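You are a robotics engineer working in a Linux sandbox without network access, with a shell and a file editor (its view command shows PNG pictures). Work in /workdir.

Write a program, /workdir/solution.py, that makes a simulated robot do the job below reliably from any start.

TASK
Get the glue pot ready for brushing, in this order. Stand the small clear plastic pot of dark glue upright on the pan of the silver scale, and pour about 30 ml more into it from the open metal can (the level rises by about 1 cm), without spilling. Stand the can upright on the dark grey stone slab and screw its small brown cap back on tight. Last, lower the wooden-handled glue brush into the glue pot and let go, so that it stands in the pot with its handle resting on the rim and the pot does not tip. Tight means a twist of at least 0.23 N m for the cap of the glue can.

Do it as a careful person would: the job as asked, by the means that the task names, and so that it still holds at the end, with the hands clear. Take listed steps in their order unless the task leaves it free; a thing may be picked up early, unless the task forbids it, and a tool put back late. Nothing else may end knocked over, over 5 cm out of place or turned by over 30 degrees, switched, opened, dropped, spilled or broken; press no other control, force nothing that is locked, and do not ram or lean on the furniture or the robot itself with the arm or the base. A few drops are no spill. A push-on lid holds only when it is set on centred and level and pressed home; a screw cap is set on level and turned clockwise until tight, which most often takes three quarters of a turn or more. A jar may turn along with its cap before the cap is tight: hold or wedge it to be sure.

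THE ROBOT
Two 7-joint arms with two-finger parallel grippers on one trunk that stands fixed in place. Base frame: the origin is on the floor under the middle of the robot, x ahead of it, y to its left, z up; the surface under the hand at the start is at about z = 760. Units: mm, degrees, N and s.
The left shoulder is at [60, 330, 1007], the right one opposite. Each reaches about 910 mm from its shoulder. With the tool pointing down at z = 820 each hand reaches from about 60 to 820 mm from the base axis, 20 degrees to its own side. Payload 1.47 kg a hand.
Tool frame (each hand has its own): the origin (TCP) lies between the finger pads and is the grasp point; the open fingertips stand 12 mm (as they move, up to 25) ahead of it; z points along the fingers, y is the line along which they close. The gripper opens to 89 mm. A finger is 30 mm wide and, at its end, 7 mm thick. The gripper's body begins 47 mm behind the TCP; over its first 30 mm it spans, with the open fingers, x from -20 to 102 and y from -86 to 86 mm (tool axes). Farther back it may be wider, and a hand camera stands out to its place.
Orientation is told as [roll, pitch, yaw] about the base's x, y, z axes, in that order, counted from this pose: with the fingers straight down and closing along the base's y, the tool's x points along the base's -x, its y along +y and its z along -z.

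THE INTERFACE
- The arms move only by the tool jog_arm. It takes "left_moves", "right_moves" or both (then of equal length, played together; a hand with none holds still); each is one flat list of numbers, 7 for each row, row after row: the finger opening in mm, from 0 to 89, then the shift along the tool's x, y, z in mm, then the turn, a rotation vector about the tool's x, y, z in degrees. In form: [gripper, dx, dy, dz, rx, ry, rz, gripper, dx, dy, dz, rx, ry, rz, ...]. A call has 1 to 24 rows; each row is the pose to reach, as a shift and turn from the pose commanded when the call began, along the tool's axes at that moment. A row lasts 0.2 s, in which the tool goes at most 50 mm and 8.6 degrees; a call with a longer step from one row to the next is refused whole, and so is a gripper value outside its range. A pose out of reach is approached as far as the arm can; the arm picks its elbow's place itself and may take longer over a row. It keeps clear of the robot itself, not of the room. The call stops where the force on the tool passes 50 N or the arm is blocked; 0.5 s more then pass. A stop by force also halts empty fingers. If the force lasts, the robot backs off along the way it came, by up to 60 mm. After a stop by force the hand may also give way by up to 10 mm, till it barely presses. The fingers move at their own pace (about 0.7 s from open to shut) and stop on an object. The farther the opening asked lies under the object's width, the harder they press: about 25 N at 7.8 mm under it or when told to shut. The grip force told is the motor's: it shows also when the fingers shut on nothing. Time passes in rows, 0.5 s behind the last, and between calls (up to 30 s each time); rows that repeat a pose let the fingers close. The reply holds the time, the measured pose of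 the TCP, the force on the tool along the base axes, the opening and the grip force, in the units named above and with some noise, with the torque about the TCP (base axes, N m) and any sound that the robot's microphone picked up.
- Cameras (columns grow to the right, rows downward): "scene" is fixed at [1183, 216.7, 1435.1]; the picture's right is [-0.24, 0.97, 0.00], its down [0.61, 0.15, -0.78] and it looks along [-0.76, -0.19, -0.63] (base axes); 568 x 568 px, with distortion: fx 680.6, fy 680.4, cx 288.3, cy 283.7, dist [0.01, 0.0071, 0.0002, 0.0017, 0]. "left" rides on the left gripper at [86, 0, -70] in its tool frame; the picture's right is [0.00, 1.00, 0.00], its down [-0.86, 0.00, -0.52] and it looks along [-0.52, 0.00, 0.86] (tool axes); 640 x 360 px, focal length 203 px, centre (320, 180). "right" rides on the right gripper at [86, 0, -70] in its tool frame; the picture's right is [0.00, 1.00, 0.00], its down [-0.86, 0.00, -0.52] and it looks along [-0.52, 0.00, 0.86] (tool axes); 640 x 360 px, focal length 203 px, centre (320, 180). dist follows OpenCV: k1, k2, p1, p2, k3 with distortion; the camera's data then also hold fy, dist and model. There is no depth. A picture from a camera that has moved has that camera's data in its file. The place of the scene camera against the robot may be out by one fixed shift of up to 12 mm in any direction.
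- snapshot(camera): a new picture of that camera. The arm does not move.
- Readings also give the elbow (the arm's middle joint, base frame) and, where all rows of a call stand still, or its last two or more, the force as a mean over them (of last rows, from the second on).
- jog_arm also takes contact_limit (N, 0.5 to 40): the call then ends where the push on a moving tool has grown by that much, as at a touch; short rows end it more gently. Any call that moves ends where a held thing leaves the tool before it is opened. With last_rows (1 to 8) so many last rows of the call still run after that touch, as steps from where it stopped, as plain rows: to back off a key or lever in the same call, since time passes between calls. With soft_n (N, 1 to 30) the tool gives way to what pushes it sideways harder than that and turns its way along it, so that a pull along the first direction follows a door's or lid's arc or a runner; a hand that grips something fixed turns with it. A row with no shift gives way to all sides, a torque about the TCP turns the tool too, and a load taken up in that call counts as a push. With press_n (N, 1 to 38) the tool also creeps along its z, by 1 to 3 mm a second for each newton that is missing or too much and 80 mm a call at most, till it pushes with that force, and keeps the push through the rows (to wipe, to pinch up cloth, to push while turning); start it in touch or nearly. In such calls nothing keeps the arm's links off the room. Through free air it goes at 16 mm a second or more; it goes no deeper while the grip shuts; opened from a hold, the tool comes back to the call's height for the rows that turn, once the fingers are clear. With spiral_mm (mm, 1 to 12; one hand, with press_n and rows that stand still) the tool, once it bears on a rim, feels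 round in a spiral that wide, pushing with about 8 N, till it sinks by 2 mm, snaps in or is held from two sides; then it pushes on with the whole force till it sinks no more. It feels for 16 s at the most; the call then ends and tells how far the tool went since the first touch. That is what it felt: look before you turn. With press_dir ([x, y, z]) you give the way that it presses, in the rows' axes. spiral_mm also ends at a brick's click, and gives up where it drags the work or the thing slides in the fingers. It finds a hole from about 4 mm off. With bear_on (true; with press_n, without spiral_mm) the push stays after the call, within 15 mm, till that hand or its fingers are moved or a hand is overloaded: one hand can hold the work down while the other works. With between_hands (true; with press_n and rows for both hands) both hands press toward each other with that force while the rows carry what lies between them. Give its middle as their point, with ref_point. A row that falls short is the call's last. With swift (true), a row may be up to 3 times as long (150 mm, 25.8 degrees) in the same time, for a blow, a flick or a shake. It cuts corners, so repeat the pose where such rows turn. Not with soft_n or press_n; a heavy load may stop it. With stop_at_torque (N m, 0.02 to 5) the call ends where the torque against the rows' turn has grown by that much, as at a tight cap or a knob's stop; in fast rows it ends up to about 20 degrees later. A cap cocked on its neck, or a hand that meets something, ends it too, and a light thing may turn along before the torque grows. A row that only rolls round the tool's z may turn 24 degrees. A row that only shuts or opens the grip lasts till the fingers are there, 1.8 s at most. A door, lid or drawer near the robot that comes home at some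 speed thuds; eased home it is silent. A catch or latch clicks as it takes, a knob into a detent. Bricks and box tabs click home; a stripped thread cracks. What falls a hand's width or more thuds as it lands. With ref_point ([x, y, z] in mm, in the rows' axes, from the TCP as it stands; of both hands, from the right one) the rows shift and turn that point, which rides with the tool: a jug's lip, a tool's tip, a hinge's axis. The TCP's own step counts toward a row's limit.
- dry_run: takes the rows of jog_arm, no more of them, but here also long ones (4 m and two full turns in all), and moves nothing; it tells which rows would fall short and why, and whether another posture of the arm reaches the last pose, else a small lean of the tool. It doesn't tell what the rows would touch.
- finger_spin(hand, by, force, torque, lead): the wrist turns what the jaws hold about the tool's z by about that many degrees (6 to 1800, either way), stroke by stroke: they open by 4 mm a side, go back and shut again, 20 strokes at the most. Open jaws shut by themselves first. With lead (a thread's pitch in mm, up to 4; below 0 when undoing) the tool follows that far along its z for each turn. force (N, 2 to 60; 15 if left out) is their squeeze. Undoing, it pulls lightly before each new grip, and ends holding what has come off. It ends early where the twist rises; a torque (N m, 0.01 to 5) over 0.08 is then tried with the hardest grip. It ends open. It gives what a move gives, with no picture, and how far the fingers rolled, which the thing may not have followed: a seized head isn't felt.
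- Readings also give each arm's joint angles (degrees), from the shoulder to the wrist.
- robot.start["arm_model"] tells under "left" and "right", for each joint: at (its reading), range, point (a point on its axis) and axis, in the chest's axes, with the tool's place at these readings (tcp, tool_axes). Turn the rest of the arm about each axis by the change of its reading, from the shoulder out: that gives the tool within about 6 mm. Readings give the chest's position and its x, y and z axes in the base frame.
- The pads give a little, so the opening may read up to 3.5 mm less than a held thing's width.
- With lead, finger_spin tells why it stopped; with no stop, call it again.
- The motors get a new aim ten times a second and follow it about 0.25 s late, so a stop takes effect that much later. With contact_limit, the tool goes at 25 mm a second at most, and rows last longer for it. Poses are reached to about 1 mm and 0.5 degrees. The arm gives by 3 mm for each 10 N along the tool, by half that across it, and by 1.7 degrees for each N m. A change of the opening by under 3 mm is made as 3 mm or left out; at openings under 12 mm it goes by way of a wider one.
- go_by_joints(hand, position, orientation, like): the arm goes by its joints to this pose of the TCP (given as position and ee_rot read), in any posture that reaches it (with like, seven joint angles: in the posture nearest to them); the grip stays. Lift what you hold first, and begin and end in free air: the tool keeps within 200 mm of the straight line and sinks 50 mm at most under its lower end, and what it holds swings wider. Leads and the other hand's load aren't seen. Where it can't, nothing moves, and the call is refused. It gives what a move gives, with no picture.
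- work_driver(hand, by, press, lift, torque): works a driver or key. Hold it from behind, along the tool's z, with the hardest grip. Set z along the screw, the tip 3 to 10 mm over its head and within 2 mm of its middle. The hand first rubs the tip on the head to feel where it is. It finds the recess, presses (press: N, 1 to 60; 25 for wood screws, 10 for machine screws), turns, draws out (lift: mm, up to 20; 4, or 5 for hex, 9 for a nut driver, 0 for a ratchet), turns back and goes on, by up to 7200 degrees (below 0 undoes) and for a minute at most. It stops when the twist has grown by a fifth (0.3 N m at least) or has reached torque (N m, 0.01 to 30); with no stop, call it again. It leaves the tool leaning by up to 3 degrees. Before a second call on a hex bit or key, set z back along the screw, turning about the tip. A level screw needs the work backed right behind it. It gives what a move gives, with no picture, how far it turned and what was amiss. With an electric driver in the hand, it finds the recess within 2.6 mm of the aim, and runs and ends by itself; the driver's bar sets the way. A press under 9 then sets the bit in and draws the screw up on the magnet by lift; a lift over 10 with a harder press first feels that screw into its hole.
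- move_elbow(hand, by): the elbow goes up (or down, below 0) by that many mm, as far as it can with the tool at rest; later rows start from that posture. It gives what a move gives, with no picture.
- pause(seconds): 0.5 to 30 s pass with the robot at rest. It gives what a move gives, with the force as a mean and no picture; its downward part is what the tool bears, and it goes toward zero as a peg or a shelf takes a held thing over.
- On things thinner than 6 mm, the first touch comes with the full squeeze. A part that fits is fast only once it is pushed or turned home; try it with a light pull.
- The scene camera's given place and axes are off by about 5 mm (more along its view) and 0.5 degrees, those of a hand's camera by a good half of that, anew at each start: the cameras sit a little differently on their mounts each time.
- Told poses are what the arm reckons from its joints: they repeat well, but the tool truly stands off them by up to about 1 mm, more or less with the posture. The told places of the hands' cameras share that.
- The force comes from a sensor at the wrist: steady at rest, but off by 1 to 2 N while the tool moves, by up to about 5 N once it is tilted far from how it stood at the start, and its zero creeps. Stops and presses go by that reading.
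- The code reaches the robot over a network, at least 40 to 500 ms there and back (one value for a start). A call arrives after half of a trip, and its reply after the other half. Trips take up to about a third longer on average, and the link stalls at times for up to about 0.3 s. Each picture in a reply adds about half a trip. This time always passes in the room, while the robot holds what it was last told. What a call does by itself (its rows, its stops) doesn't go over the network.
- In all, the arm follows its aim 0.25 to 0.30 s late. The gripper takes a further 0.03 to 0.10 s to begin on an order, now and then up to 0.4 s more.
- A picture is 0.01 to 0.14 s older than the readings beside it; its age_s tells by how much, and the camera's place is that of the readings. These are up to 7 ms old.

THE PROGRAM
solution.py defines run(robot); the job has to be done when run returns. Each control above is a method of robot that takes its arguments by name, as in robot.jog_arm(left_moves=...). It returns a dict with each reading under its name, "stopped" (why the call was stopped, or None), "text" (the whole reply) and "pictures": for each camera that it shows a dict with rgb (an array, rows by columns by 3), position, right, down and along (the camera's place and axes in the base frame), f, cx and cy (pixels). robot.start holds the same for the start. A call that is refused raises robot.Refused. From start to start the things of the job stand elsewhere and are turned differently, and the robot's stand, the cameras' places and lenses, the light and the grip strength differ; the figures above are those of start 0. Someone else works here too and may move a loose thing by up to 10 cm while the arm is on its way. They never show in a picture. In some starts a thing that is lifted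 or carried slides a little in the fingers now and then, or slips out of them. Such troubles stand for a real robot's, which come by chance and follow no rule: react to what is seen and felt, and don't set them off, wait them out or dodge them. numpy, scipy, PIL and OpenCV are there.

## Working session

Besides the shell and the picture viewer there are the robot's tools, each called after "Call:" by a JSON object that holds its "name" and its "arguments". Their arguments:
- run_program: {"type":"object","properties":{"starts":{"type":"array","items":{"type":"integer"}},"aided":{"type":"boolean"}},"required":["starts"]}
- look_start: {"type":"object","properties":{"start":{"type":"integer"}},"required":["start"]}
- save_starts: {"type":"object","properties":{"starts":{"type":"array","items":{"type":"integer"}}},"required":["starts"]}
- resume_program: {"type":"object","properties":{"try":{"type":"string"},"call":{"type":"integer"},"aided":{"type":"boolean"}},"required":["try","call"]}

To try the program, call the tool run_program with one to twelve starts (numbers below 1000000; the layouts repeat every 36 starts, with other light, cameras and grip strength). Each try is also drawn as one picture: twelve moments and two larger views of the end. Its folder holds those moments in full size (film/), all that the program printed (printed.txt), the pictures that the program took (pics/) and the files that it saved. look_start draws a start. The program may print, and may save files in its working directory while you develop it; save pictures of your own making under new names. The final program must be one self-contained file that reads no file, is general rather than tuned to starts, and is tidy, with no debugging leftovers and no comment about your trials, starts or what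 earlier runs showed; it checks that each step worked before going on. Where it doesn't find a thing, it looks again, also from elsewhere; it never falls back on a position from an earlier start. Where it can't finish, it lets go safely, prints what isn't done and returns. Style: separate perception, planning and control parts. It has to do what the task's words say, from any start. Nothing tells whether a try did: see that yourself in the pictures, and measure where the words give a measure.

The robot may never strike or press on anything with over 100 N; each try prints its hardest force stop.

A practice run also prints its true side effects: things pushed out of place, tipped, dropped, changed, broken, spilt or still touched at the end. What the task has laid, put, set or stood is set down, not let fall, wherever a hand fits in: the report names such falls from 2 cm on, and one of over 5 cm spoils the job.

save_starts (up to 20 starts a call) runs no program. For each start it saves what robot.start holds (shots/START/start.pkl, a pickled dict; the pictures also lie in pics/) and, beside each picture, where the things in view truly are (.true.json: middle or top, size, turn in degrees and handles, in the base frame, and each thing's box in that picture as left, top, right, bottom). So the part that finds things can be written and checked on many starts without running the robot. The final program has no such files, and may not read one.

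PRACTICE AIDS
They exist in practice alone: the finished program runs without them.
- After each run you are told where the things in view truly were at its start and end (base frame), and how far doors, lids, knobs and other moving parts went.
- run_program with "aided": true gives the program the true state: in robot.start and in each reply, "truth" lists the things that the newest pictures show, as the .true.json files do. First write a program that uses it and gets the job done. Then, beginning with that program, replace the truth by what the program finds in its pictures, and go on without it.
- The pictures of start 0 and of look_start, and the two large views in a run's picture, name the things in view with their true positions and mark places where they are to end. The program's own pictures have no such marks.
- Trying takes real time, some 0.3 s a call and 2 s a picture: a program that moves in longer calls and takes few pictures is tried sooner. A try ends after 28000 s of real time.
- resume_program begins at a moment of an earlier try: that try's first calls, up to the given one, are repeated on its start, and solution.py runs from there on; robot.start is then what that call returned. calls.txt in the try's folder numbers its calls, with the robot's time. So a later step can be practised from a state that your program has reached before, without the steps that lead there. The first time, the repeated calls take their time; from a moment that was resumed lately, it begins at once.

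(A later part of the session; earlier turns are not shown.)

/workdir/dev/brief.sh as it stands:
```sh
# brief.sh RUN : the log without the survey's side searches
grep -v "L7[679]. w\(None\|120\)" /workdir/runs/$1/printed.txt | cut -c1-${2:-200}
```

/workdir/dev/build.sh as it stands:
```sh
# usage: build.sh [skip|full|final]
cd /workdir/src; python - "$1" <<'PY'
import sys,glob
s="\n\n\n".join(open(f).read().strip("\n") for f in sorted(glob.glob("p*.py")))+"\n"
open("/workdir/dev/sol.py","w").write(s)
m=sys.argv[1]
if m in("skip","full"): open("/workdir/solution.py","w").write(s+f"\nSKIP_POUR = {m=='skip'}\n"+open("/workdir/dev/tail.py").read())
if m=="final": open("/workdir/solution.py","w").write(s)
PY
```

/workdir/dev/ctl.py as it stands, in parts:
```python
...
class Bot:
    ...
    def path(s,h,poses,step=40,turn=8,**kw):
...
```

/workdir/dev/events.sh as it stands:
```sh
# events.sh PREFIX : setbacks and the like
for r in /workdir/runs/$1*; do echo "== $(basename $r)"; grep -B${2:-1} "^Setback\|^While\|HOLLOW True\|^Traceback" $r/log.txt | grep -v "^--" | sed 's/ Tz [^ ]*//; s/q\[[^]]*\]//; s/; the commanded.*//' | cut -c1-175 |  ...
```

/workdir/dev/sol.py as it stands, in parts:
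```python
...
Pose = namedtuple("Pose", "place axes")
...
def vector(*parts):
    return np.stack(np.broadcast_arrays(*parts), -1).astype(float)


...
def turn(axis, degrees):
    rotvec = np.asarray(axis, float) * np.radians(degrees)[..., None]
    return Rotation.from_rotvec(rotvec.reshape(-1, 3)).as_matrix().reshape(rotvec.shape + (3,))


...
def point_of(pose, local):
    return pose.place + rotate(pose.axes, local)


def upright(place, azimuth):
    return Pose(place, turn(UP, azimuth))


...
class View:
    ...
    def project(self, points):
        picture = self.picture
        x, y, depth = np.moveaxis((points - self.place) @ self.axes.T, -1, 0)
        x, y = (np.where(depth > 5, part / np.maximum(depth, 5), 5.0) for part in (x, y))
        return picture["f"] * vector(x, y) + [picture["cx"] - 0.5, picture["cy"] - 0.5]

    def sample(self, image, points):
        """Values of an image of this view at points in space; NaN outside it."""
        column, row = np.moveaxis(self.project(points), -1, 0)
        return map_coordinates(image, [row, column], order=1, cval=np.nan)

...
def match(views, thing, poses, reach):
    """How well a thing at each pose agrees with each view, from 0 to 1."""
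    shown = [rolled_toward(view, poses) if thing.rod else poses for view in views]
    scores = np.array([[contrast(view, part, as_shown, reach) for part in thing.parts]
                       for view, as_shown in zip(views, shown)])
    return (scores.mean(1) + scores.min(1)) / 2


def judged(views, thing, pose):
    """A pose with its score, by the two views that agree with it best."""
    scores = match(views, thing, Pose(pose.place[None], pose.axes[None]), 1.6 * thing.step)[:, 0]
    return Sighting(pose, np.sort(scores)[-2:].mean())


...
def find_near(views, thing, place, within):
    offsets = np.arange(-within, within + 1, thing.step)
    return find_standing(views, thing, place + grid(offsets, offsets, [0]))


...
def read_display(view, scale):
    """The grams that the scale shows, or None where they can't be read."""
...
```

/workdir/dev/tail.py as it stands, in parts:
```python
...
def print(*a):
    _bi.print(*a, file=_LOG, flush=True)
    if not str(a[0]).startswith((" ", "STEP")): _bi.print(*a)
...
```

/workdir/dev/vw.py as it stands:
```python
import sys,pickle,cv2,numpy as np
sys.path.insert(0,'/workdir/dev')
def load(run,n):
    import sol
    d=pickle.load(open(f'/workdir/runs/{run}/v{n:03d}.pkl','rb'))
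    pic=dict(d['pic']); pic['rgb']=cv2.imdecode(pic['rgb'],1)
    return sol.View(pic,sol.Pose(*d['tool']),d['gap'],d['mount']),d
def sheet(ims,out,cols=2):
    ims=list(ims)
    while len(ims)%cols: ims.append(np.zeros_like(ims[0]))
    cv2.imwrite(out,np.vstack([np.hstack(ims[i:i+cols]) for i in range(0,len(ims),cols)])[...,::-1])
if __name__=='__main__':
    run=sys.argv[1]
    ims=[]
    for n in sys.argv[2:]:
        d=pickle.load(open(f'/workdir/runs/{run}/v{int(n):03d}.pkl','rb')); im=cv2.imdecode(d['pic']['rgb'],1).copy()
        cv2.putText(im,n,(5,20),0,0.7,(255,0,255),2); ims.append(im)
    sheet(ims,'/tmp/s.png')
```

```bash
cd /workdir; grep -n "DISPLAY\|POUR\|WEIGHT" runs/019_start9/log.txt | cut -c1-150; grep -n "nowhere" -B12 -A8 runs/019_start10/log.txt | cut -c1-190 | head -50
```

```text
95:   WEIGHT 3.9499999999999997 az 17.46119570141507 brink 85
103:   v84 DISPLAY 28 real 312
110:   v91 DISPLAY 28 real 340
112:   v93 DISPLAY 28 real 384
113:   POUR (np.float64(88.5), 4, 0) brink 88.5
116:   v96 DISPLAY 28 real 437
117:   POUR (np.float64(92.0), 4, 0) brink 92.0
120:   v99 DISPLAY 18 real 527
121:   POUR (np.float64(95.5), 4, -10) brink 97.94206773618538
124:   v102 DISPLAY 37 real 614
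125:   POUR (np.float64(101.44206773618538), 4, 19) brink 96.80213903743316
128:   v105 DISPLAY 58 real 673
129:   POUR (np.float64(100.30213903743316), 5, 21) brink 96.15281777046484
164-   route enter room 50 q[ -52   75  134   99  -73  121 -133]
165-  130 t191 go_ r [ 520.4 -259.8 1129.9] q[ -64   60  125  100  -60  105 -139] F[0.3 0.  0.1] Tz 0.01,0.0 gap 88.9/0.2   
166-   v132 n4 L790 p39480 can at [826.6 -53.3 873. ] err [ 33.6 -63.3   0. ] true tilt 0 yaw 0.0 az 0 score 0.27
167-   route enter room 49 q[ -63   36  123  104  -25   99 -118]
168-  133 t193 go_ l [ 370.7  100.4 1119.2] q[ -62   38  123  104  -27   99 -116] F[-0.4  0.1  0.4] Tz 0.0,0.0 gap 88.9/0.1   
169-   route enter room 49 q[ -68   55  131  109  -36  111 -115]
170-  134 t195 go_ r [ 369.9 -200.3 1119.7] q[ -67   56  132  109  -37  112 -114] F[0.1 0.  0.4] Tz -0.01,-0.01 gap 88.9/0.2   
171-   v136 n6 L790 p39480 can at [826.5 -53.3 873. ] err [ 33.5 -63.3   0. ] true tilt 0 yaw 0.0 az 0 score 0.27
172-   route enter room 49 q[ -74   46  125   98  -44  103 -134]
173-  137 t198 go_ l [ 479.6  248.9 1159.9] q[ -73   46  126   98  -45  103 -133] F[-0.1 -0.1  0.2] Tz 0.01,0.0 gap 88.9/0.1   
174-   route enter room 49 q[ -65   84  150  108  -58  137 -144]
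175-  138 t200 go_ r [ 390.4 -370.5 1139.8] q[ -77   77  144  110  -52  127 -151] F[0.4 0.1 0.1] Tz 0.0,-0.01 gap 88.9/0.0   
176:Setback: the can is nowhere to be seen.
177-   v140 n2 L760 p4424 scale at [718.9 267.6 778. ] err [ 0.9 -2.4  0. ] true tilt None yaw -90.0 az -1 score 0.84
178-   v140 n2 L760 p4424 slab at [835.3 -30.9 790. ] err [-7.7 -1.9  1. ] true tilt None yaw -94.0 az -5 score 0.81
179-   v140 n2 L778 p17584 glue pot at [710.9 257.9 809. ] err [ 1.9 -1.1  0. ] true tilt 0 yaw -27.0 az 0 score 0.58
180-   v140 n2 L790 p39480 can at [ 789.7 -123.8  873. ] err [  -3.3 -133.8    0. ] true tilt 0 yaw 0.0 az 0 score 0.31
181-   route enter room 49 q[ -52   25  106   93  -34   82 -141]
182-  141 t203 go_ l [ 500.    60.8 1150.3] q[ -52   26  106   93  -35   83 -141] F[-0.3 -0.2  0. ] Tz 0.0,0.0 gap 88.9/0.1   
183-   route enter room 49 q[ -60   66  128  100  -65  110 -137]
184-  142 t205 go_ r [ 520.  -259.9 1129.8] q[ -61   65  128  100  -64  109 -137] F[ 0.4 -0.1  0.3] Tz 0.01,0.0 gap 88.9/0.1   
```

```bash
cd /workdir; sh dev/build.sh full >/dev/null; grep -h "DISPLAY" runs/019_start8/log.txt runs/019_start10/log.txt runs/019_start11/log.txt | awk '{printf "%s:%s ", $1, $3}'; echo; cat > dev/disp.py <<'EOF'
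import sys,re; sys.path.insert(0,'/workdir/dev')
import numpy as np, cv2, sol
from vw import *
def scale_pose(run,n):
    last=None
    for l in open(f'/workdir/runs/{run}/'+('log.txt' if int(run[:3])>=19 else 'printed.txt')):
        m=re.match(r'\s+v(\d+) .*scale at \[(.*?)\].* az (-?\d+)',l)
        if m and int(m[1])<=n: last=(np.array(m[2].split(),float),float(m[3]))
    mid,az=last
    az=(az+90)%180-90
    ax=sol.turn(sol.UP,float(az))
    return mid,ax
def rect(v,scale):
    across, down = np.meshgrid(np.arange(-52, 52, 0.25), np.arange(-30, 30, 0.25))
    points = sol.point_of(scale, sol.DISPLAY_MIDDLE + sol.vector(-down, -across, 0))
    return np.dstack([np.nan_to_num(v.sample(v.rgb[..., k], points)) for k in range(3)]).clip(0,255).astype(np.uint8)
if __name__=='__main__':
    run=sys.argv[1]; ims=[]
    for n in map(int,sys.argv[2:]):
        v,d=load(run,n); mid,ax=scale_pose(run,n)
        sc=sol.Pose(mid-ax@np.array([18,0,18.]),ax)
        im=rect(v,sc).copy(); cv2.putText(im,f'{n}:{sol.read_display(v,sc)}',(5,20),0,0.7,(255,0,255),2); ims.append(im)
    sheet(ims,'/tmp/s.png',3)
EOF
python3 dev/disp.py 019_start9 84 91 93 96 99 102 105; python3 dev/vw.py 019_start9 84 99 && cp /tmp/s.png /tmp/s2.png; python3 dev/disp.py 019_start9 84 91 93 96 99 102 105
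```

```text
v57:106 v64:106 v66:106 v69:108 v72:123 v75:133 v78:136 v51:106 v58:106 v60:106 v63:107 v66:119 v69:129 v72:137 v57:106 v64:106 v66:106 v69:108 v72:121 v75:133 v78:137 
```

View /tmp/s.png

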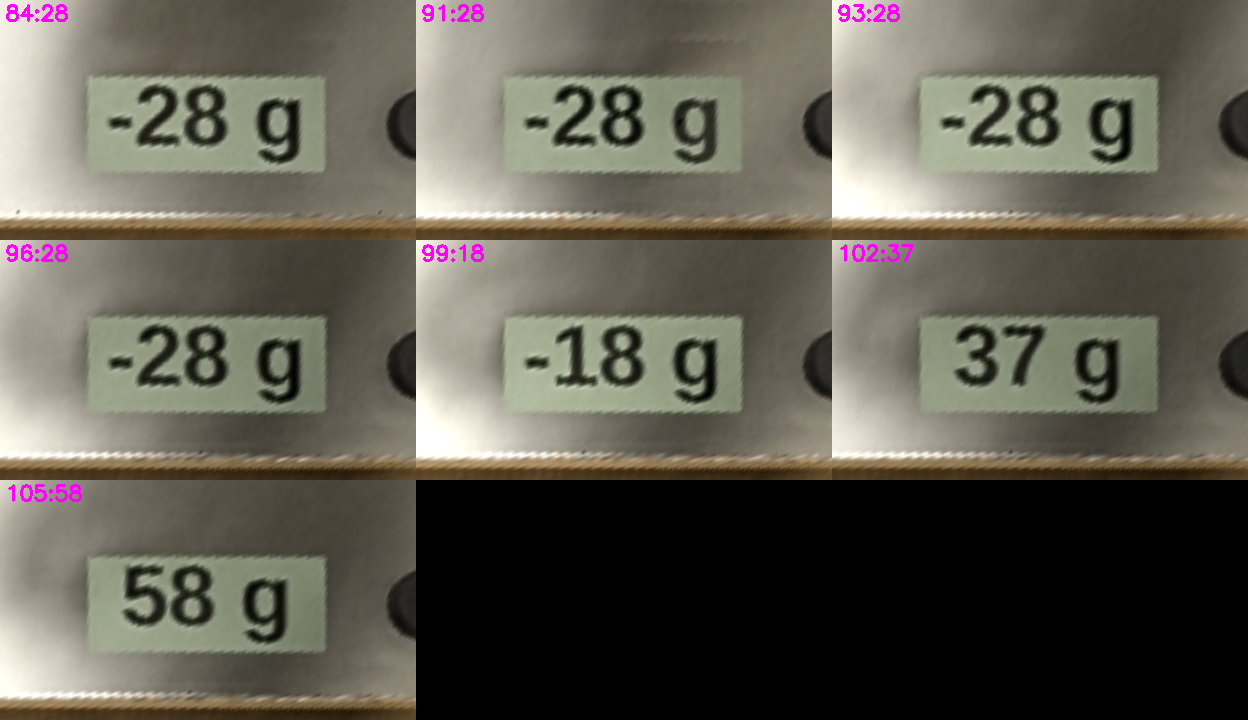

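View /tmp/s2.png

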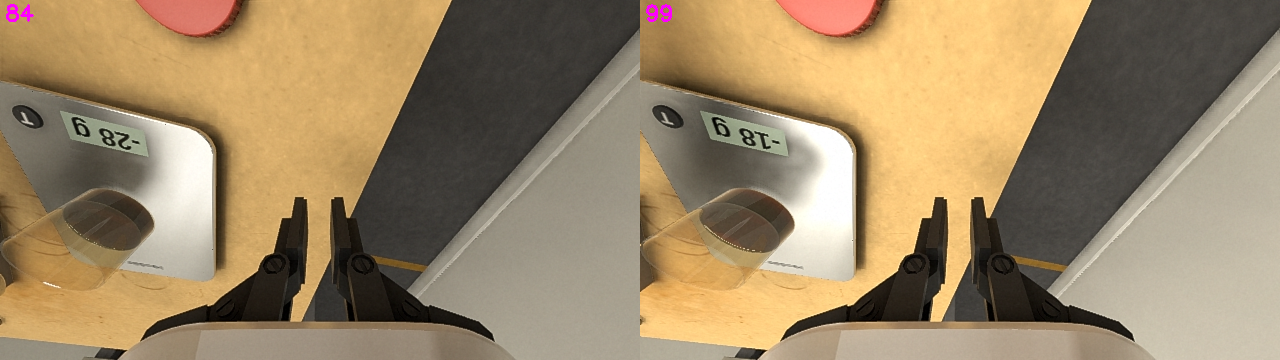

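```bash
cd /workdir; ls runs/019_start9 | head -30; sed -n 1,103p runs/019_start9/log.txt | sed 's/ Tz [^ ]*//; s/q\[[^]]*\]//; s/; the commanded.*//' | cut -c1-170; cat runs/019_start9/printed.txt
```

```text
calls.txt
film
film.png
log.txt
pics
printed.txt
solution.py
v001.pkl
v002.pkl
v003.pkl
v004.pkl
v007.pkl
v008.pkl
v010.pkl
v012.pkl
v014.pkl
v019.pkl
v020.pkl
v021.pkl
v025.pkl
v031.pkl
v032.pkl
v035.pkl
v036.pkl
v040.pkl
v042.pkl
v044.pkl
v050.pkl
v056.pkl
v057.pkl
   route enter room 49 
    5 t4 go_ l [ 480.1  250.1 1160.2]  F[-0.3 -0.5  0. ] gap 88.7/0.2   
   route enter room 49 
    6 t6 go_ r [ 389.9 -369.8 1140.2]  F[-0.1  0.4  0. ] gap 88.7/0.1   
   v8 n4 L760 p4424 scale at [668.9 172.6 778. ] err [0.9 2.6 0. ] true tilt None yaw -90.0 az -0 score 0.97
   v8 n4 L760 p4424 slab at [ 743.7 -105.8  790. ] err [0.7 2.2 1. ] true tilt None yaw 161.0 az 72 score 0.92
   v8 n4 L760 p17584 glue pot at [472.4  66.5 791. ] err [0.4 3.5 0. ] true tilt 0 yaw -109.0 az 0 score 0.85
   v8 n4 L760 p39480 can at [ 516.5 -190.   843. ] err [0.5 3.  0. ] true tilt 0 yaw -91.0 az 0 score 0.81
STEP stand_pot real 21
   route leave room 48 
    9 t11 go_ l [ 472.4   66.1 1050. ]  F[-0.6  0.   0.6] gap 88.7/0.1   
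   v10 n1 L760 p289 glue pot at [471.8  63.5 791. ] err [-0.2  0.5  0. ] true tilt 0 yaw -109.0 az 0 score 0.83
   11 t12 jog l [472.1  64.  948.2]  F[-0.3 -0.2  0.4] gap 88.7/0.1   
   v12 n1 L760 p289 glue pot at [471.4  63.4 791. ] err [-0.6  0.4  0. ] true tilt 0 yaw -109.0 az 0 score 0.71
   13 t14 jog l [471.7  63.6 868.2]  F[-0.3  0.  -0.1] gap 88.7/0.1   
   v14 n1 L760 p289 glue pot at [471.2  63.2 791. ] err [-0.8  0.2  0. ] true tilt 0 yaw -109.0 az 0 score 0.71
   15 t15 jog l [471.7  63.7 848.4]  F[0.  0.  0.5] gap 88.7/0.1   
   16 t18 jog l [471.1  63.8 797.4]  F[ 0.1 -0.2  0.2] gap 88.7/0.1 {'contact_limit': 5}  
   17 t20 jog l [471.8  63.8 798.2]  F[0.2 0.  0.2] gap 67.9/27.2   
   18 t22 jog l [471.7  64.1 832. ]  F[ 0.  -0.2 -0.9] gap 67.9/28.0   
   v19 HELD glue pot at [471.7  64.1 822. ] err [ 0.7  0.1 -3. ] true tilt 0 yaw -108.0 moved [0. 0. 3.] pivot [0. 0. 0.] score 0.72
   v21 n2 L760 p441 scale at [575.2 214.7 778. ] err [-92.8  44.7   0. ] true tilt None yaw -90.0 az 91 score 0.23
   22 t26 jog l [659.3 163.9 832.9]  F[-1.   0.1  1.9] gap 68.5/27.8   
   23 t27 jog l [659.  164.  833.4]  F[-0.3 -0.2 -0.8] gap 68.5/27.8   
   24 t28 jog l [659.7 163.9 832.8]  F[0.1 0.  0. ] gap 68.5/28.0 {'contact_limit': 3} stopped in row 3 (left hand): the force on the tool changed by as much as was asked
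   v25 HELD glue pot at [659.9 164.  801.6] err [ 5.9  1.  -8.4] true tilt 3 yaw -108.0 moved [ 0.   0.  24.2] pivot [0. 0. 0.] score 0.70
   26 t30 jog l [659.7 162.9 832.8]  F[-0.2  0.   0.9] gap 68.5/28.2 {'contact_limit': 3} stopped in row 1 (left hand): the force on the tool changed by as much as was as
   27 t32 jog l [658.5 163.6 832. ]  F[-0.3 -0.1  0.4] gap 88.3/0.1   
   28 t33 jog l [658.7 164.1 901. ]  F[-0.1 -0.1  0.2] gap 88.3/0.0   
   29 t35 jog l [ 629.8  172.5 1048.7]  F[ 0.1 -0.3  0.2] gap 88.3/0.1   
   route enter room 47 
   30 t39 go_ l [ 479.8  250.7 1159.7]  F[-0.2 -0.1  0.2] gap 88.3/0.0   
   v32 n2 L760 p4424 scale at [667.6 172.6 778. ] err [-0.4  2.6  0. ] true tilt None yaw -90.0 az -1 score 0.80
   v32 n2 L760 p4424 slab at [ 742.8 -104.7  790. ] err [-0.2  3.3  1. ] true tilt None yaw 161.0 az 71 score 0.88
   v32 n2 L778 p17584 glue pot at [652.3 165.1 809. ] err [-1.7  3.1  0. ] true tilt 0 yaw -109.0 az 0 score 0.44
   route enter room 49 
   33 t42 go_ l [ 499.5   59.2 1150.6]  F[-0.5 -0.8  0.5] gap 88.3/0.1   
   route enter room 49 
   34 t44 go_ r [ 520.6 -260.5 1130.3]  F[ 0.3 -0.1  0. ] gap 88.7/0.1   
   v36 n4 L778 p17584 glue pot at [654.  165.8 809. ] err [0.  3.8 0. ] true tilt 0 yaw -109.0 az 0 score 0.76
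   route enter room 49 
   37 t46 go_ l [ 479.7  250.5 1160.2]  F[-0.1 -0.2  0.3] gap 88.3/0.1   
   route enter room 49 
   38 t49 go_ r [ 389.7 -369.  1139.8]  F[ 0.4 -0.1 -0.2] gap 88.7/0.1   
   v36 n2 L760 p39480 can at [ 517.3 -188.7  843. ] err [1.3 4.3 0. ] true tilt 0 yaw -91.0 az 0 score 0.75
STEP top_up real 117
   route leave room 41 
   39 t58 go_ r [ 427.6 -158.1 1050.4]  F[ 0.7  1.  -0.4] gap 88.7/0.0   
   v40 n1 L760 p625 can at [ 515.  -193.5  843. ] err [-1.  -0.5  0. ] true tilt 0 yaw -91.0 az 0 score 0.95
   41 t60 jog r [ 424.6 -163.   910. ]  F[ 0.7  1.1 -0.3] gap 88.7/0.0   
   v42 n1 L760 p625 can at [ 513.  -192.5  843. ] err [-3.   0.5  0. ] true tilt 0 yaw -91.0 az 0 score 0.95
   43 t61 jog r [ 460.4 -175.   862.1]  F[ 0.4  1.1 -0.2] gap 88.7/0.0   
   v44 n1 L760 p625 can at [ 513.6 -192.2  843. ] err [-2.4  0.8  0. ] true tilt 0 yaw -91.0 az 0 score 0.95
   45 t62 jog r [ 461.1 -175.2  839.3]  F[ 0.6  1.2 -0.4] gap 88.7/0.1   
   46 t64 pau l [ 480.   250.1 1160.1]  F[-0.4 -0.3  0.3] gap 88.3/0.0   
   47 t67 jog r [ 508.5 -191.6  839.6]  F[ 0.7  1.1 -0.2] gap 88.7/0.0 {'contact_limit': 5}  
   48 t68 jog r [ 508.2 -191.1  839.9]  F[ 0.2  1.  -0.3] gap 84.9/28.2   
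   49 t71 jog r [ 508.  -190.9  914. ]  F[ 0.7  1.4 -4.2] gap 83.7/26.1   
   v50 HELD can at [ 522.5 -195.8  852.9] err [ 7.5 -1.8 -4.1] true tilt 0 yaw -96.0 moved [-6.9 -0.1 64.8] pivot [ 0.  -3.5  0. ] score 0.62
Setback: the can has moved in the fingers.
   51 t73 jog r [ 508.8 -191.1  900.4]  F[ 0.9  1.1 -3.9] gap 83.7/26.4 {'contact_limit': 4} stopped in row 6 (right hand): the force on the tool changed by as much as wa
   52 t74 jog r [ 508.7 -191.1  900.7]  F[ 0.8  1.1 -0.4] gap 88.7/0.1   
   53 t76 jog r [ 444.6 -169.6  918.2]  F[0.7 0.6 0. ] gap 88.7/0.0   
   54 t78 jog r [ 443.5 -169.6 1050. ]  F[ 0.4  1.  -0.5] gap 88.7/0.1   
   route enter room 42 
   55 t84 go_ r [ 389.5 -370.2 1139.7]  F[ 0.   0.  -0.2] gap 88.7/0.0   
   v57 n2 L760 p4424 scale at [668.  172.4 778. ] err [-0.   2.4  0. ] true tilt None yaw -90.0 az -0 score 0.81
   v57 n2 L760 p4424 slab at [ 742.3 -105.2  790. ] err [-0.7  2.8  1. ] true tilt None yaw 161.0 az 72 score 0.89
   v57 n2 L778 p17584 glue pot at [652.1 163.7 809. ] err [-1.9  1.7  0. ] true tilt 0 yaw -109.0 az 0 score 0.43
   route enter room 49 
   58 t87 go_ l [ 499.8   60.1 1150.1]  F[-0.2 -1.2  0.6] gap 88.3/0.1   
   route enter room 40 
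   59 t89 go_ r [ 520.5 -259.9 1129.8]  F[ 0.3  0.2 -0.2] gap 88.7/0.1   
   v61 n4 L778 p17584 glue pot at [655.  165.6 809. ] err [1.  3.6 0. ] true tilt 0 yaw -109.0 az 0 score 0.79
   route enter room 49 
   62 t92 go_ l [ 480.2  250.1 1160.1]  F[ 0.1 -0.4  0.1] gap 88.3/0.1   
   route enter room 49 
   63 t94 go_ r [ 389.6 -370.1 1139.9]  F[ 0.3  0.  -0.1] gap 88.7/0.0   
   v61 n2 L760 p39480 can at [ 515.3 -191.2  843. ] err [0.3 3.8 0. ] true tilt 0 yaw -96.0 az 0 score 0.76
STEP top_up real 214
   route leave room 40 
   64 t102 go_ r [ 424.9 -161.3 1050.3]  F[ 0.6  1.  -0.3] gap 88.7/0.1   
   v65 n1 L760 p625 can at [ 514.3 -195.1  843. ] err [-0.7 -0.1  0. ] true tilt 0 yaw -96.0 az 0 score 0.93
   66 t104 jog r [ 424.1 -164.8  909.6]  F[0.4 1.  0. ] gap 88.7/0.2   
   v67 n1 L760 p625 can at [ 511.8 -194.   843. ] err [-3.2  1.   0. ] true tilt 0 yaw -96.0 az 0 score 0.92
   68 t106 jog r [ 460.3 -177.6  861.4]  F[ 0.4  0.7 -0.1] gap 88.7/0.0   
   v69 n1 L760 p625 can at [ 513.3 -194.6  843. ] err [-1.7  0.4  0. ] true tilt 0 yaw -96.0 az 0 score 0.81
   70 t107 jog r [ 461.4 -177.7  839.7]  F[ 0.8  0.8 -0.6] gap 88.7/0.0   
   71 t109 pau l [ 480.   249.9 1160.2]  F[-0.3 -0.7  0.3] gap 88.3/0.0   
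   72 t112 jog r [ 508.9 -193.   839.8]  F[ 0.1  1.1 -0.3] gap 88.7/0.2 {'contact_limit': 5}  
   73 t113 jog r [ 508.9 -192.8  840. ]  F[ 0.4  1.4 -0.3] gap 83.7/27.8   
   74 t116 jog r [ 508.8 -192.6  914. ]  F[ 0.3  1.  -4.2] gap 83.7/27.6   
   v75 HELD can at [ 514.7 -194.5  916.1] err [-0.3  0.5 -0.9] true tilt 0 yaw -96.0 moved [-1.1 -0.   0.8] pivot [-0.   0.8 -0. ] score 0.85
   76 t118 pau l [ 480.   249.8 1160.2]  F[-0.3 -0.7  0.1] gap 88.3/0.0   
   WEIGHT 3.9499999999999997 az 17.46119570141507 brink 85
   v78 n2 L778 p1681 glue pot at [652.9 162.9 809. ] err [-1.1  0.9  0. ] true tilt 0 yaw -109.0 az 0 score 0.43
   79 t124 jog r [681.1  63.1 914.8]  F[ 0.6  0.8 -4. ] gap 83.7/28.2   
   v80 HELD can at [685.1  64.8 917.2] err [-1.9 -0.2 -0.8] true tilt 1 yaw -60.0 moved [ 0.7 -0.4  0.5] pivot [-0.   1.2 -0. ] score 0.81
   route look room 50 
   81 t127 go_ l [ 507.4  336.6 1050. ]  F[ 0.1 -0.3  0.7] gap 88.3/0.2   
   82 t128 jog l [ 507.6  336.7 1049.6]  F[ 0.  -0.8  0.3] gap 13.9/0.1   
   83 t130 jog l [546.7 347.1 865.1]  F[-0.2 -0.3  0.4] gap 13.9/0.1   
   v84 DISPLAY 28 real 312
Setback: the can has moved in the fingers.
Done: the pot has had 30 g of glue.
real 1242
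```

```bash
cd /workdir; cat > dev/slides.py <<'EOF'
import re,glob,sys,numpy as np,os
for r in sorted(glob.glob('/workdir/runs/0*')):
    if len(sys.argv)>1 and not any(os.path.basename(r).startswith(p) for p in sys.argv[1:]): continue
    f=r+'/log.txt' if os.path.exists(r+'/log.txt') else r+'/printed.txt'
    if not os.path.exists(f): continue
    out=[]; prev={}
    for l in open(f):
        m=re.match(r'\s+v(\d+) HELD (.*?) at .*err \[(.*?)\].*moved \[(.*?)\] pivot \[(.*?)\] score (\S+)',l)
        if m:
            mv=np.array(m[4].split(),float); pv=np.array(m[5].split(),float)
            p=prev.get(m[2],(np.zeros(3),np.zeros(3)))
            if np.linalg.norm(mv-p[0])>3.5 or np.linalg.norm(pv-p[1])>3.5: out.append(f"v{m[1]} {m[2]} {mv} piv {pv[1]} ez {m[3].split()[2]}")
            prev[m[2]]=(mv,pv)
        if l.startswith('Setback'): out.append(l.strip()[9:50]); prev={}
    if out: print(os.path.basename(r),' | '.join(out))
EOF
python3 dev/slides.py 01
```

```text
015_start0 v18 glue pot [-5.1 -0.   5.6] piv 0.0 ez -5.1 | v41 can [-7.4 -1.   2.4] piv -1.6 ez -1.4 | v44 can [-5.8 -1.   7.1] piv -0.7 ez -2.2 | the left hand didn't get there: it fell s | v83 can [-6.3 -1.   2.1] piv -1.2 ez -1.7 | the right hand didn't get there: it fell  | the fingers have missed the can. | v150 can [-3.7 -1.   1.3] piv -0.6 ez -1.7 | the robot refused a move: it found no way | the left hand didn't get there: it fell s | v273 brush [-21.3  -0.    0. ] piv 13.7 ez 8.7 | the brush doesn't show in the fingers. | the brush has left the fingers. | v322 brush [-9.8 -0.   0. ] piv 23.0 ez 2.1 | the brush doesn't show in the fingers. | v349 brush [-13.8  -0.    0. ] piv 23.0 ez 4.5 | v353 brush [-6.2 -0.   0. ] piv 1.1 ez -1.2
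016_start1 the scale has been moved. | v65 can [-5.  -1.   2.6] piv -0.4 ez -2.2 | v68 can [-6.3 -1.   6.9] piv -1.4 ez -3.1 | v89 can [-6.2 -1.  10.6] piv -0.1 ez 0.9 | v193 brush [-7.2 -0.  -0. ] piv 2.5 ez 6.3 | v197 brush [0. 0. 0.] piv -0.2 ez 0.9
016_start15 v56 can [-0.8 -1.   5.7] piv 0.8 ez 0.9 | v61 can [-19.8  -1.   12.5] piv -5.2 ez 0.7 | v79 can [-5.6 -1.   7. ] piv -0.7 ez -1.9 | the cap has left the fingers. | no way for the arm with room enough. | no way for the arm with room enough. | no way for the arm with room enough. | no way for the arm with room enough. | no way for the arm with room enough. | no way for the arm with room enough. | no way for the arm with room enough. | no way for the arm with room enough. | no way for the arm with room enough. | no way for the arm with room enough. | no way for the arm with room enough. | no way for the arm with room enough.
017_start2 v40 can [-3.9  0.9  2.4] piv 0.1 ez -1.5 | the can has left the fingers. | the left hand didn't get there: it fell s | v68 can [-7.9  1.5  5.4] piv -1.6 ez -2.4 | v81 can [-4.4  0.1  8.5] piv -1.7 ez -0.7 | v86 can [ 0.5 -0.   8.6] piv 0.1 ez -0.1 | v108 can [-10.2  -0.4  12.8] piv -4.8 ez -4.2 | the brush has left the fingers. | v217 brush [ 1.9  0.  -0.1] piv -7.6 ez 4.4
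017_start3 no way for the arm with room enough. | v181 brush [-3.6 -0.  -0.1] piv 1.5 ez -0. | v185 brush [-4.8 -0.   5.3] piv -27.8 ez 9.7 | the brush has moved in the fingers. | v214 brush [-4.2 -0.  -0.1] piv 1.5 ez 0.2
017_start4 v40 can [-2.   0.5 31.1] piv 0.8 ez -1.2 | the can has moved in the fingers. | v65 can [-1.7  0.5  6. ] piv 0.4 ez -1.
017_start5 v47 can [-4.7 -0.   1.3] piv -0.1 ez -1.7 | v56 can [-0.8 -0.3  1.2] piv 0.5 ez -0.6 | the brush has left the fingers.
017_start6 v40 can [-8.9  0.3  3.4] piv -0.2 ez -3.9 | v47 can [-3.9  0.2  2. ] piv 1.2 ez -1.1 | v80 can [-18.6  -0.2   7.7] piv -0.4 ez -4.7 | the cap has left the fingers. | the cap hasn't gone over the neck. | the cap hasn't gone over the neck. | the cap hasn't gone over the neck. | the cap hasn't gone over the neck. | the robot refused a move: it found no way | the cap hasn't gone over the neck. | the cap hasn't gone over the neck. | the cap has left the fingers. | the cap hasn't gone over the neck. | the cap hasn't gone over the neck. | the cap hasn't gone over the neck. | the cap hasn't gone over the neck.
017_start7 v18 glue pot [0.  0.  5.6] piv 0.0 ez -5.7 | v43 can [3.5 0.2 1. ] piv 2.6 ez -0. | v47 can [-2.  -0.1  1.9] piv 1.2 ez -0.5 | v70 can [-5.  -0.5  2.4] piv 0.2 ez -0.2 | the cap has left the fingers. | the cap hasn't gone over the neck. | the cap hasn't gone over the neck. | the cap hasn't gone over the neck. | the cap hasn't gone over the neck. | the cap hasn't gone over the neck. | the cap hasn't gone over the neck. | the cap hasn't gone over the neck. | the cap hasn't gone over the neck. | the cap hasn't gone over the neck. | the cap hasn't gone over the neck. | the cap hasn't gone over the neck. | the cap hasn't gone over the neck.
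018_start6 the robot refused a move: it found no way
019_start10 v56 can [-2.   0.3  9. ] piv 1.5 ez -1.5 | the cap has left the fingers. | the can is nowhere to be seen.
019_start11 v88 can [-4.7  0.4  5.2] piv -0.5 ez -1.6 | the cap has left the fingers. | the cap has left the fingers. | the cap has left the fingers.
019_start9 v25 glue pot [ 0.   0.  24.2] piv 0.0 ez -8.4 | v50 can [-6.9 -0.1 64.8] piv -3.5 ez -4.1 | the can has moved in the fingers. | v94 can [-3.1  0.2  4.4] piv 0.0 ez -0.7 | v115 can [-5.6  0.1  5.2] piv -0.5 ez -1.1
```

```bash
cd /workdir; cat > /tmp/lay.py <<'EOF'
import json,glob,numpy as np
for s in range(36):
    T={}
    for f in glob.glob(f'/workdir/shots/{s}/**/*.true.json',recursive=True):
        d=json.load(open(f)); 
        for x in (d if isinstance(d,list) else d['things']): T[x['name']+('_top' if 'top' in x else '')]=x
    if s==0: print({k:(v.get('centre',v.get('top')),v.get('size')) for k,v in T.items()})
    pan=np.array(T['glue scale pan_top']['top'])
    g=lambda n:(np.array(T[n].get('centre',T[n].get('top')))-pan)[:2].round().astype(int)
    print(s,pan[:2],T['glue scale pan_top'].get('yaw'),'pot',g('glue pot'),'can',g('refill can of glue'),'slab',g('granite slab_top'),'cap',g('cap of the glue can'),'brush',g('glue brush'))
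EOF
python3 /tmp/lay.py
```

```text
{'glue pot': ([437.0, 177.0, 791.0], [68.0, 68.0, 62.0]), 'glue scale pan_top': ([618.0, 270.0, 778.0], [146.0, 140.0]), 'refill can of glue': ([471.0, -72.0, 843.0], [86.0, 86.0, 166.0]), 'granite slab_top': ([711.0, 21.0, 789.0], [180.0, 180.0]), 'glue brush': ([545.0, -180.0, 765.0], [12.0, 11.0, 170.0]), 'glue pot_top': ([437.0, 177.0, 764.0], [47.0, 47.0]), 'cap of the glue can': ([430.0, -180.0, 767.0], [37.0, 37.0, 15.0]), 'glue scale tare button': ([514.0, 215.0, 779.0], None), 'lid of the glue pot': ([390.0, 330.0, 766.0], [74.0, 74.0, 12.0]), 'blunt bone folder': ([630.0, -321.0, 763.0], [149.0, 22.0, 7.0]), 'crepe rubber block': ([390.0, -430.0, 769.0], [50.0, 50.0, 18.0]), 'granite slab': ([711.0, 21.0, 775.0], [200.0, 200.0, 30.0]), 'glue scale': ([600.0, 270.0, 769.0], [170.0, 220.0, 18.0]), 'nozzle cap of the new glue bottle': ([370.0, -550.0, 898.0], [32.0, 31.0, 67.0])}
0 [618. 270.] -90.0 pot [-181  -93] can [-147 -342] slab [  93 -249] cap [-188 -450] brush [ -73 -450]
1 [668. 220.] -90.0 pot [-191 -106] can [-109 -291] slab [ 106 -293] cap [-188 -450] brush [ -73 -450]
2 [618. 220.] -90.0 pot [-204  -80] can [-105 -302] slab [  96 -275] cap [-188 -450] brush [ -73 -450]
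3 [668. 220.] -90.0 pot [-202  -48] can [-161 -245] slab [ 100 -266] cap [-188 -450] brush [ -73 -450]
4 [668. 270.] -90.0 pot [-204 -129] can [-167 -360] slab [  78 -289] cap [-188 -450] brush [ -73 -450]
5 [668. 220.] -90.0 pot [-184  -50] can [-148 -269] slab [  42 -242] cap [-188 -450] brush [ -73 -450]
6 [618. 220.] -90.0 pot [-212 -158] can [ -98 -337] slab [  93 -243] cap [-188 -450] brush [ -73 -450]
7 [668. 220.] -90.0 pot [-207 -133] can [-171 -270] slab [  77 -246] cap [-188 -450] brush [ -73 -450]
8 [668. 220.] -90.0 pot [-201 -105] can [-122 -246] slab [ 108 -251] cap [-188 -450] brush [ -73 -450]
9 [668. 170.] -90.0 pot [-196 -107] can [-152 -363] slab [  75 -278] cap [-188 -450] brush [ -73 -450]
10 [718. 270.] -90.0 pot [-132 -164] can [-111 -387] slab [ 125 -299] cap [-188 -450] brush [ -73 -450]
11 [718. 270.] -90.0 pot [-137 -223] can [-118 -355] slab [  98 -251] cap [-188 -450] brush [ -73 -450]
12 [568. 220.] -90.0 pot [-125 -197] can [ -94 -336] slab [ 280 -142] cap [-188 -450] brush [ -73 -450]
13 [618. 170.] -90.0 pot [-208 -135] can [-106 -237] slab [ 241 -171] cap [-188 -450] brush [ -73 -450]
14 [718. 270.] -90.0 pot [-187  -43] can [-131 -237] slab [ 109 -259] cap [-188 -450] brush [ -73 -450]
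15 [668. 220.] -90.0 pot [-192  -66] can [-165 -221] slab [  29 -323] cap [-188 -450] brush [ -73 -450]
16 [668. 170.] -90.0 pot [-190  -48] can [-148 -320] slab [  14 -247] cap [-188 -450] brush [ -73 -450]
17 [618. 220.] -90.0 pot [-207  -52] can [-130 -256] slab [  68 -297] cap [-188 -450] brush [ -73 -450]
18 [618. 270.] -90.0 pot [-163 -151] can [-143 -268] slab [  33 -231] cap [-188 -450] brush [ -73 -450]
19 [668. 220.] -90.0 pot [-186 -203] can [ -99 -332] slab [ 240 -143] cap [-188 -450] brush [ -73 -450]
20 [668. 170.] -90.0 pot [-170 -186] can [-148 -320] slab [  47 -245] cap [-188 -450] brush [ -73 -450]
21 [668. 220.] -90.0 pot [-117 -142] can [ -98 -315] slab [ 111 -229] cap [-188 -450] brush [ -73 -450]
22 [618. 220.] -90.0 pot [-195 -164] can [-122 -291] slab [  81 -234] cap [-188 -450] brush [ -73 -450]
23 [668. 170.] -90.0 pot [-188 -102] can [-163 -229] slab [ 101 -305] cap [-188 -450] brush [ -73 -450]
24 [568. 220.] -90.0 pot [-209  -98] can [ -68 -253] slab [ 261 -107] cap [-188 -450] brush [ -73 -450]
25 [668. 220.] -90.0 pot [-212 -165] can [-111 -324] slab [  76 -230] cap [-188 -450] brush [ -73 -450]
26 [718. 220.] -90.0 pot [-173 -172] can [-148 -320] slab [  48 -206] cap [-188 -450] brush [ -73 -450]
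27 [718. 170.] -90.0 pot [-201 -163] can [-142 -287] slab [  59 -292] cap [-188 -450] brush [ -73 -450]
28 [668. 220.] -90.0 pot [-169 -189] can [-129 -319] slab [ 116 -298] cap [-188 -450] brush [ -73 -450]
29 [668. 220.] -90.0 pot [-198 -205] can [ -97 -333] slab [ 109 -276] cap [-188 -450] brush [ -73 -450]
30 [618. 220.] -90.0 pot [-205  -72] can [-130 -265] slab [  94 -239] cap [-188 -450] brush [ -73 -450]
31 [618. 220.] -90.0 pot [-212  -73] can [-134 -246] slab [  99 -279] cap [-188 -450] brush [ -73 -450]
32 [718. 220.] -90.0 pot [-152 -139] can [-129 -269] slab [ 105 -223] cap [-188 -450] brush [ -73 -450]
33 [668. 170.] -90.0 pot [-204  -54] can [-170 -254] slab [  66 -298] cap [-188 -450] brush [ -73 -450]
34 [718. 220.] -90.0 pot [-201 -185] can [-159 -308] slab [  50 -243] cap [-188 -450] brush [ -73 -450]
35 [618. 270.] -90.0 pot [-204 -110] can [-151 -292] slab [  59 -236] cap [-188 -450] brush [ -73 -450]
```

```bash
cd /workdir; grep -n " can at" runs/019_start10/log.txt | grep -v HELD | cut -c1-130; python3 - <<'EOF'
import sys; sys.path.insert(0,'/workdir/dev')
import sol, numpy as np, cv2
from vw import *
ims=[]
for n in (127,128,131,132,135,136):
    try: v,d=load('019_start10',n)
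    except Exception as e: print(n,e); continue
    t=d['truth']['refill can of glue']['centre']; p=np.array([t[0],t[1],790.])
    c=v.project(p+166*sol.UP); print(n,c,sol.judged([v],sol.CAN,sol.upright(p,0)).score, sol.find_near([v],sol.CAN,p,16))
    x,y=c.astype(int); x=np.clip(x,40,599); y=np.clip(y,40,319)
    a=cv2.resize(v.picture['rgb'][y-40:y+40,x-40:x+40],None,fx=3,fy=3,interpolation=cv2.INTER_CUBIC)
    b=cv2.resize((np.nan_to_num(v.cues['black'])[y-40:y+40,x-40:x+40]*255).astype(np.uint8),None,fx=3,fy=3,interpolation=0)
    ims+= [a,np.dstack([b]*3)]
sheet(ims,'/tmp/s.png',4)
EOF
```

```text
8:   v8 n4 L760 p39480 can at [ 604.9 -116.4  843. ] err [-2.1  0.6  0. ] true tilt 0 yaw 2.0 az 0 score 0.85
34:   v30 n2 L760 p39480 can at [ 605.4 -116.5  843. ] err [-1.6  0.5  0. ] true tilt 0 yaw 2.0 az 0 score 0.67
38:   v32 n1 L760 p625 can at [ 605.8 -118.6  843. ] err [-1.2 -1.6  0. ] true tilt 0 yaw 2.0 az 0 score 0.91
40:   v34 n1 L760 p625 can at [ 603.  -118.1  843. ] err [-4.  -1.1  0. ] true tilt 0 yaw 2.0 az 0 score 0.83
42:   v36 n1 L760 p625 can at [ 604.7 -116.9  843. ] err [-2.3  0.1  0. ] true tilt 0 yaw 2.0 az 0 score 0.71
110:   v94 n2 L760 p39480 can at [ 742.1 -160.5  843. ] err [ -50.9 -170.5  -30. ] true tilt 0 yaw 0.0 az 0 score 0.33
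115:   v98 n4 L790 p39480 can at [790.5   9.3 873. ] err [-2.5 -0.7  0. ] true tilt 0 yaw 0.0 az 0 score 0.45
120:   v102 n6 L790 p39480 can at [790.5   9.4 873. ] err [-2.5 -0.6  0. ] true tilt 0 yaw 0.0 az 0 score 0.45
161:   v128 n2 L760 p39480 can at [ 741.8 -158.9  843. ] err [ -51.2 -168.9  -30. ] true tilt 0 yaw 0.0 az 0 score 0.35
166:   v132 n4 L790 p39480 can at [826.6 -53.3 873. ] err [ 33.6 -63.3   0. ] true tilt 0 yaw 0.0 az 0 score 0.27
171:   v136 n6 L790 p39480 can at [826.5 -53.3 873. ] err [ 33.5 -63.3   0. ] true tilt 0 yaw 0.0 az 0 score 0.27
180:   v140 n2 L790 p39480 can at [ 789.7 -123.8  873. ] err [  -3.3 -133.8    0. ] true tilt 0 yaw 0.0 az 0 score 0.31
185:   v144 n4 L790 p39480 can at [790.8   9.4 873. ] err [-2.2 -0.6  0. ] true tilt 0 yaw 0.0 az 0 score 0.42
190:   v148 n6 L790 p39480 can at [790.9   9.4 873. ] err [-2.1 -0.6  0. ] true tilt 0 yaw 0.0 az 0 score 0.42
221:   v169 n1 L790 p625 can at [793.3   8.  873. ] err [ 0.3 -2.   0. ] true tilt 0 yaw 0.0 az 0 score 0.84
223:   v171 n1 L790 p625 can at [789.3   9.  873. ] err [-3.7 -1.   0. ] true tilt 0 yaw 0.0 az 0 score 0.58
225:   v173 n1 L790 p625 can at [790.9   9.1 873. ] err [-2.1 -0.9  0. ] true tilt 0 yaw 0.0 az 0 score 0.64
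233:   v180 n1 L790 p625 can at [794.1   9.3 873. ] err [ 1.1 -1.7  0. ] true tilt 0 yaw 1.0 az 0 score 0.66
279:   v221 n2 L790 p289 capped can at [788.8  13.8 873. ] err [-3.2  2.8  0. ] true tilt 0 yaw 0.0 az 0 score 0.35
284:   v225 n4 L790 p289 capped can at [789.7  10.  873. ] err [-2.3 -1.   0. ] true tilt 0 yaw 0.0 az 0 score 0.75
336:   v264 n3 L790 p289 capped can at [791.4  10.2 873. ] err [-0.6 -0.8  0. ] true tilt 0 yaw 0.0 az 0 score 0.71
127 [214.33002612 247.49155331] 0.0 Sighting(pose=Pose(place=array([777.,  -6., 790.]), axes=array([[1., 0., 0.],
       [0., 1., 0.],
       [0., 0., 1.]])), score=np.float64(0.0))
128 [381.50826846 308.47539126] 0.28659603993097943 Sighting(pose=Pose(place=array([782.49751017,   7.15762117, 790.        ]), axes=array([[1., 0., 0.],
       [0., 1., 0.],
       [0., 0., 1.]])), score=np.float64(0.3251640796661377))
131 [331.90100337 227.02057685] 0.43163637320200604 Sighting(pose=Pose(place=array([793.24273578,   7.69599722, 790.        ]), axes=array([[1., 0., 0.],
       [0., 1., 0.],
       [0., 0., 1.]])), score=np.float64(0.5169160763422648))
132 [419.2318326  248.29059543] 0.0 Sighting(pose=Pose(place=array([777.,  -6., 790.]), axes=array([[1., 0., 0.],
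       [0., 1., 0.],
       [0., 0., 1.]])), score=np.float64(0.0))
135 [277.2277038  340.29031675] 0.0 Sighting(pose=Pose(place=array([777.,  -6., 790.]), axes=array([[1., 0., 0.],
       [0., 1., 0.],
       [0., 0., 1.]])), score=np.float64(0.0))
136 [415.36776285 341.2554373 ] 0.0 Sighting(pose=Pose(place=array([777.,  -6., 790.]), axes=array([[1., 0., 0.],
       [0., 1., 0.],
       [0., 0., 1.]])), score=np.float64(0.0))
```

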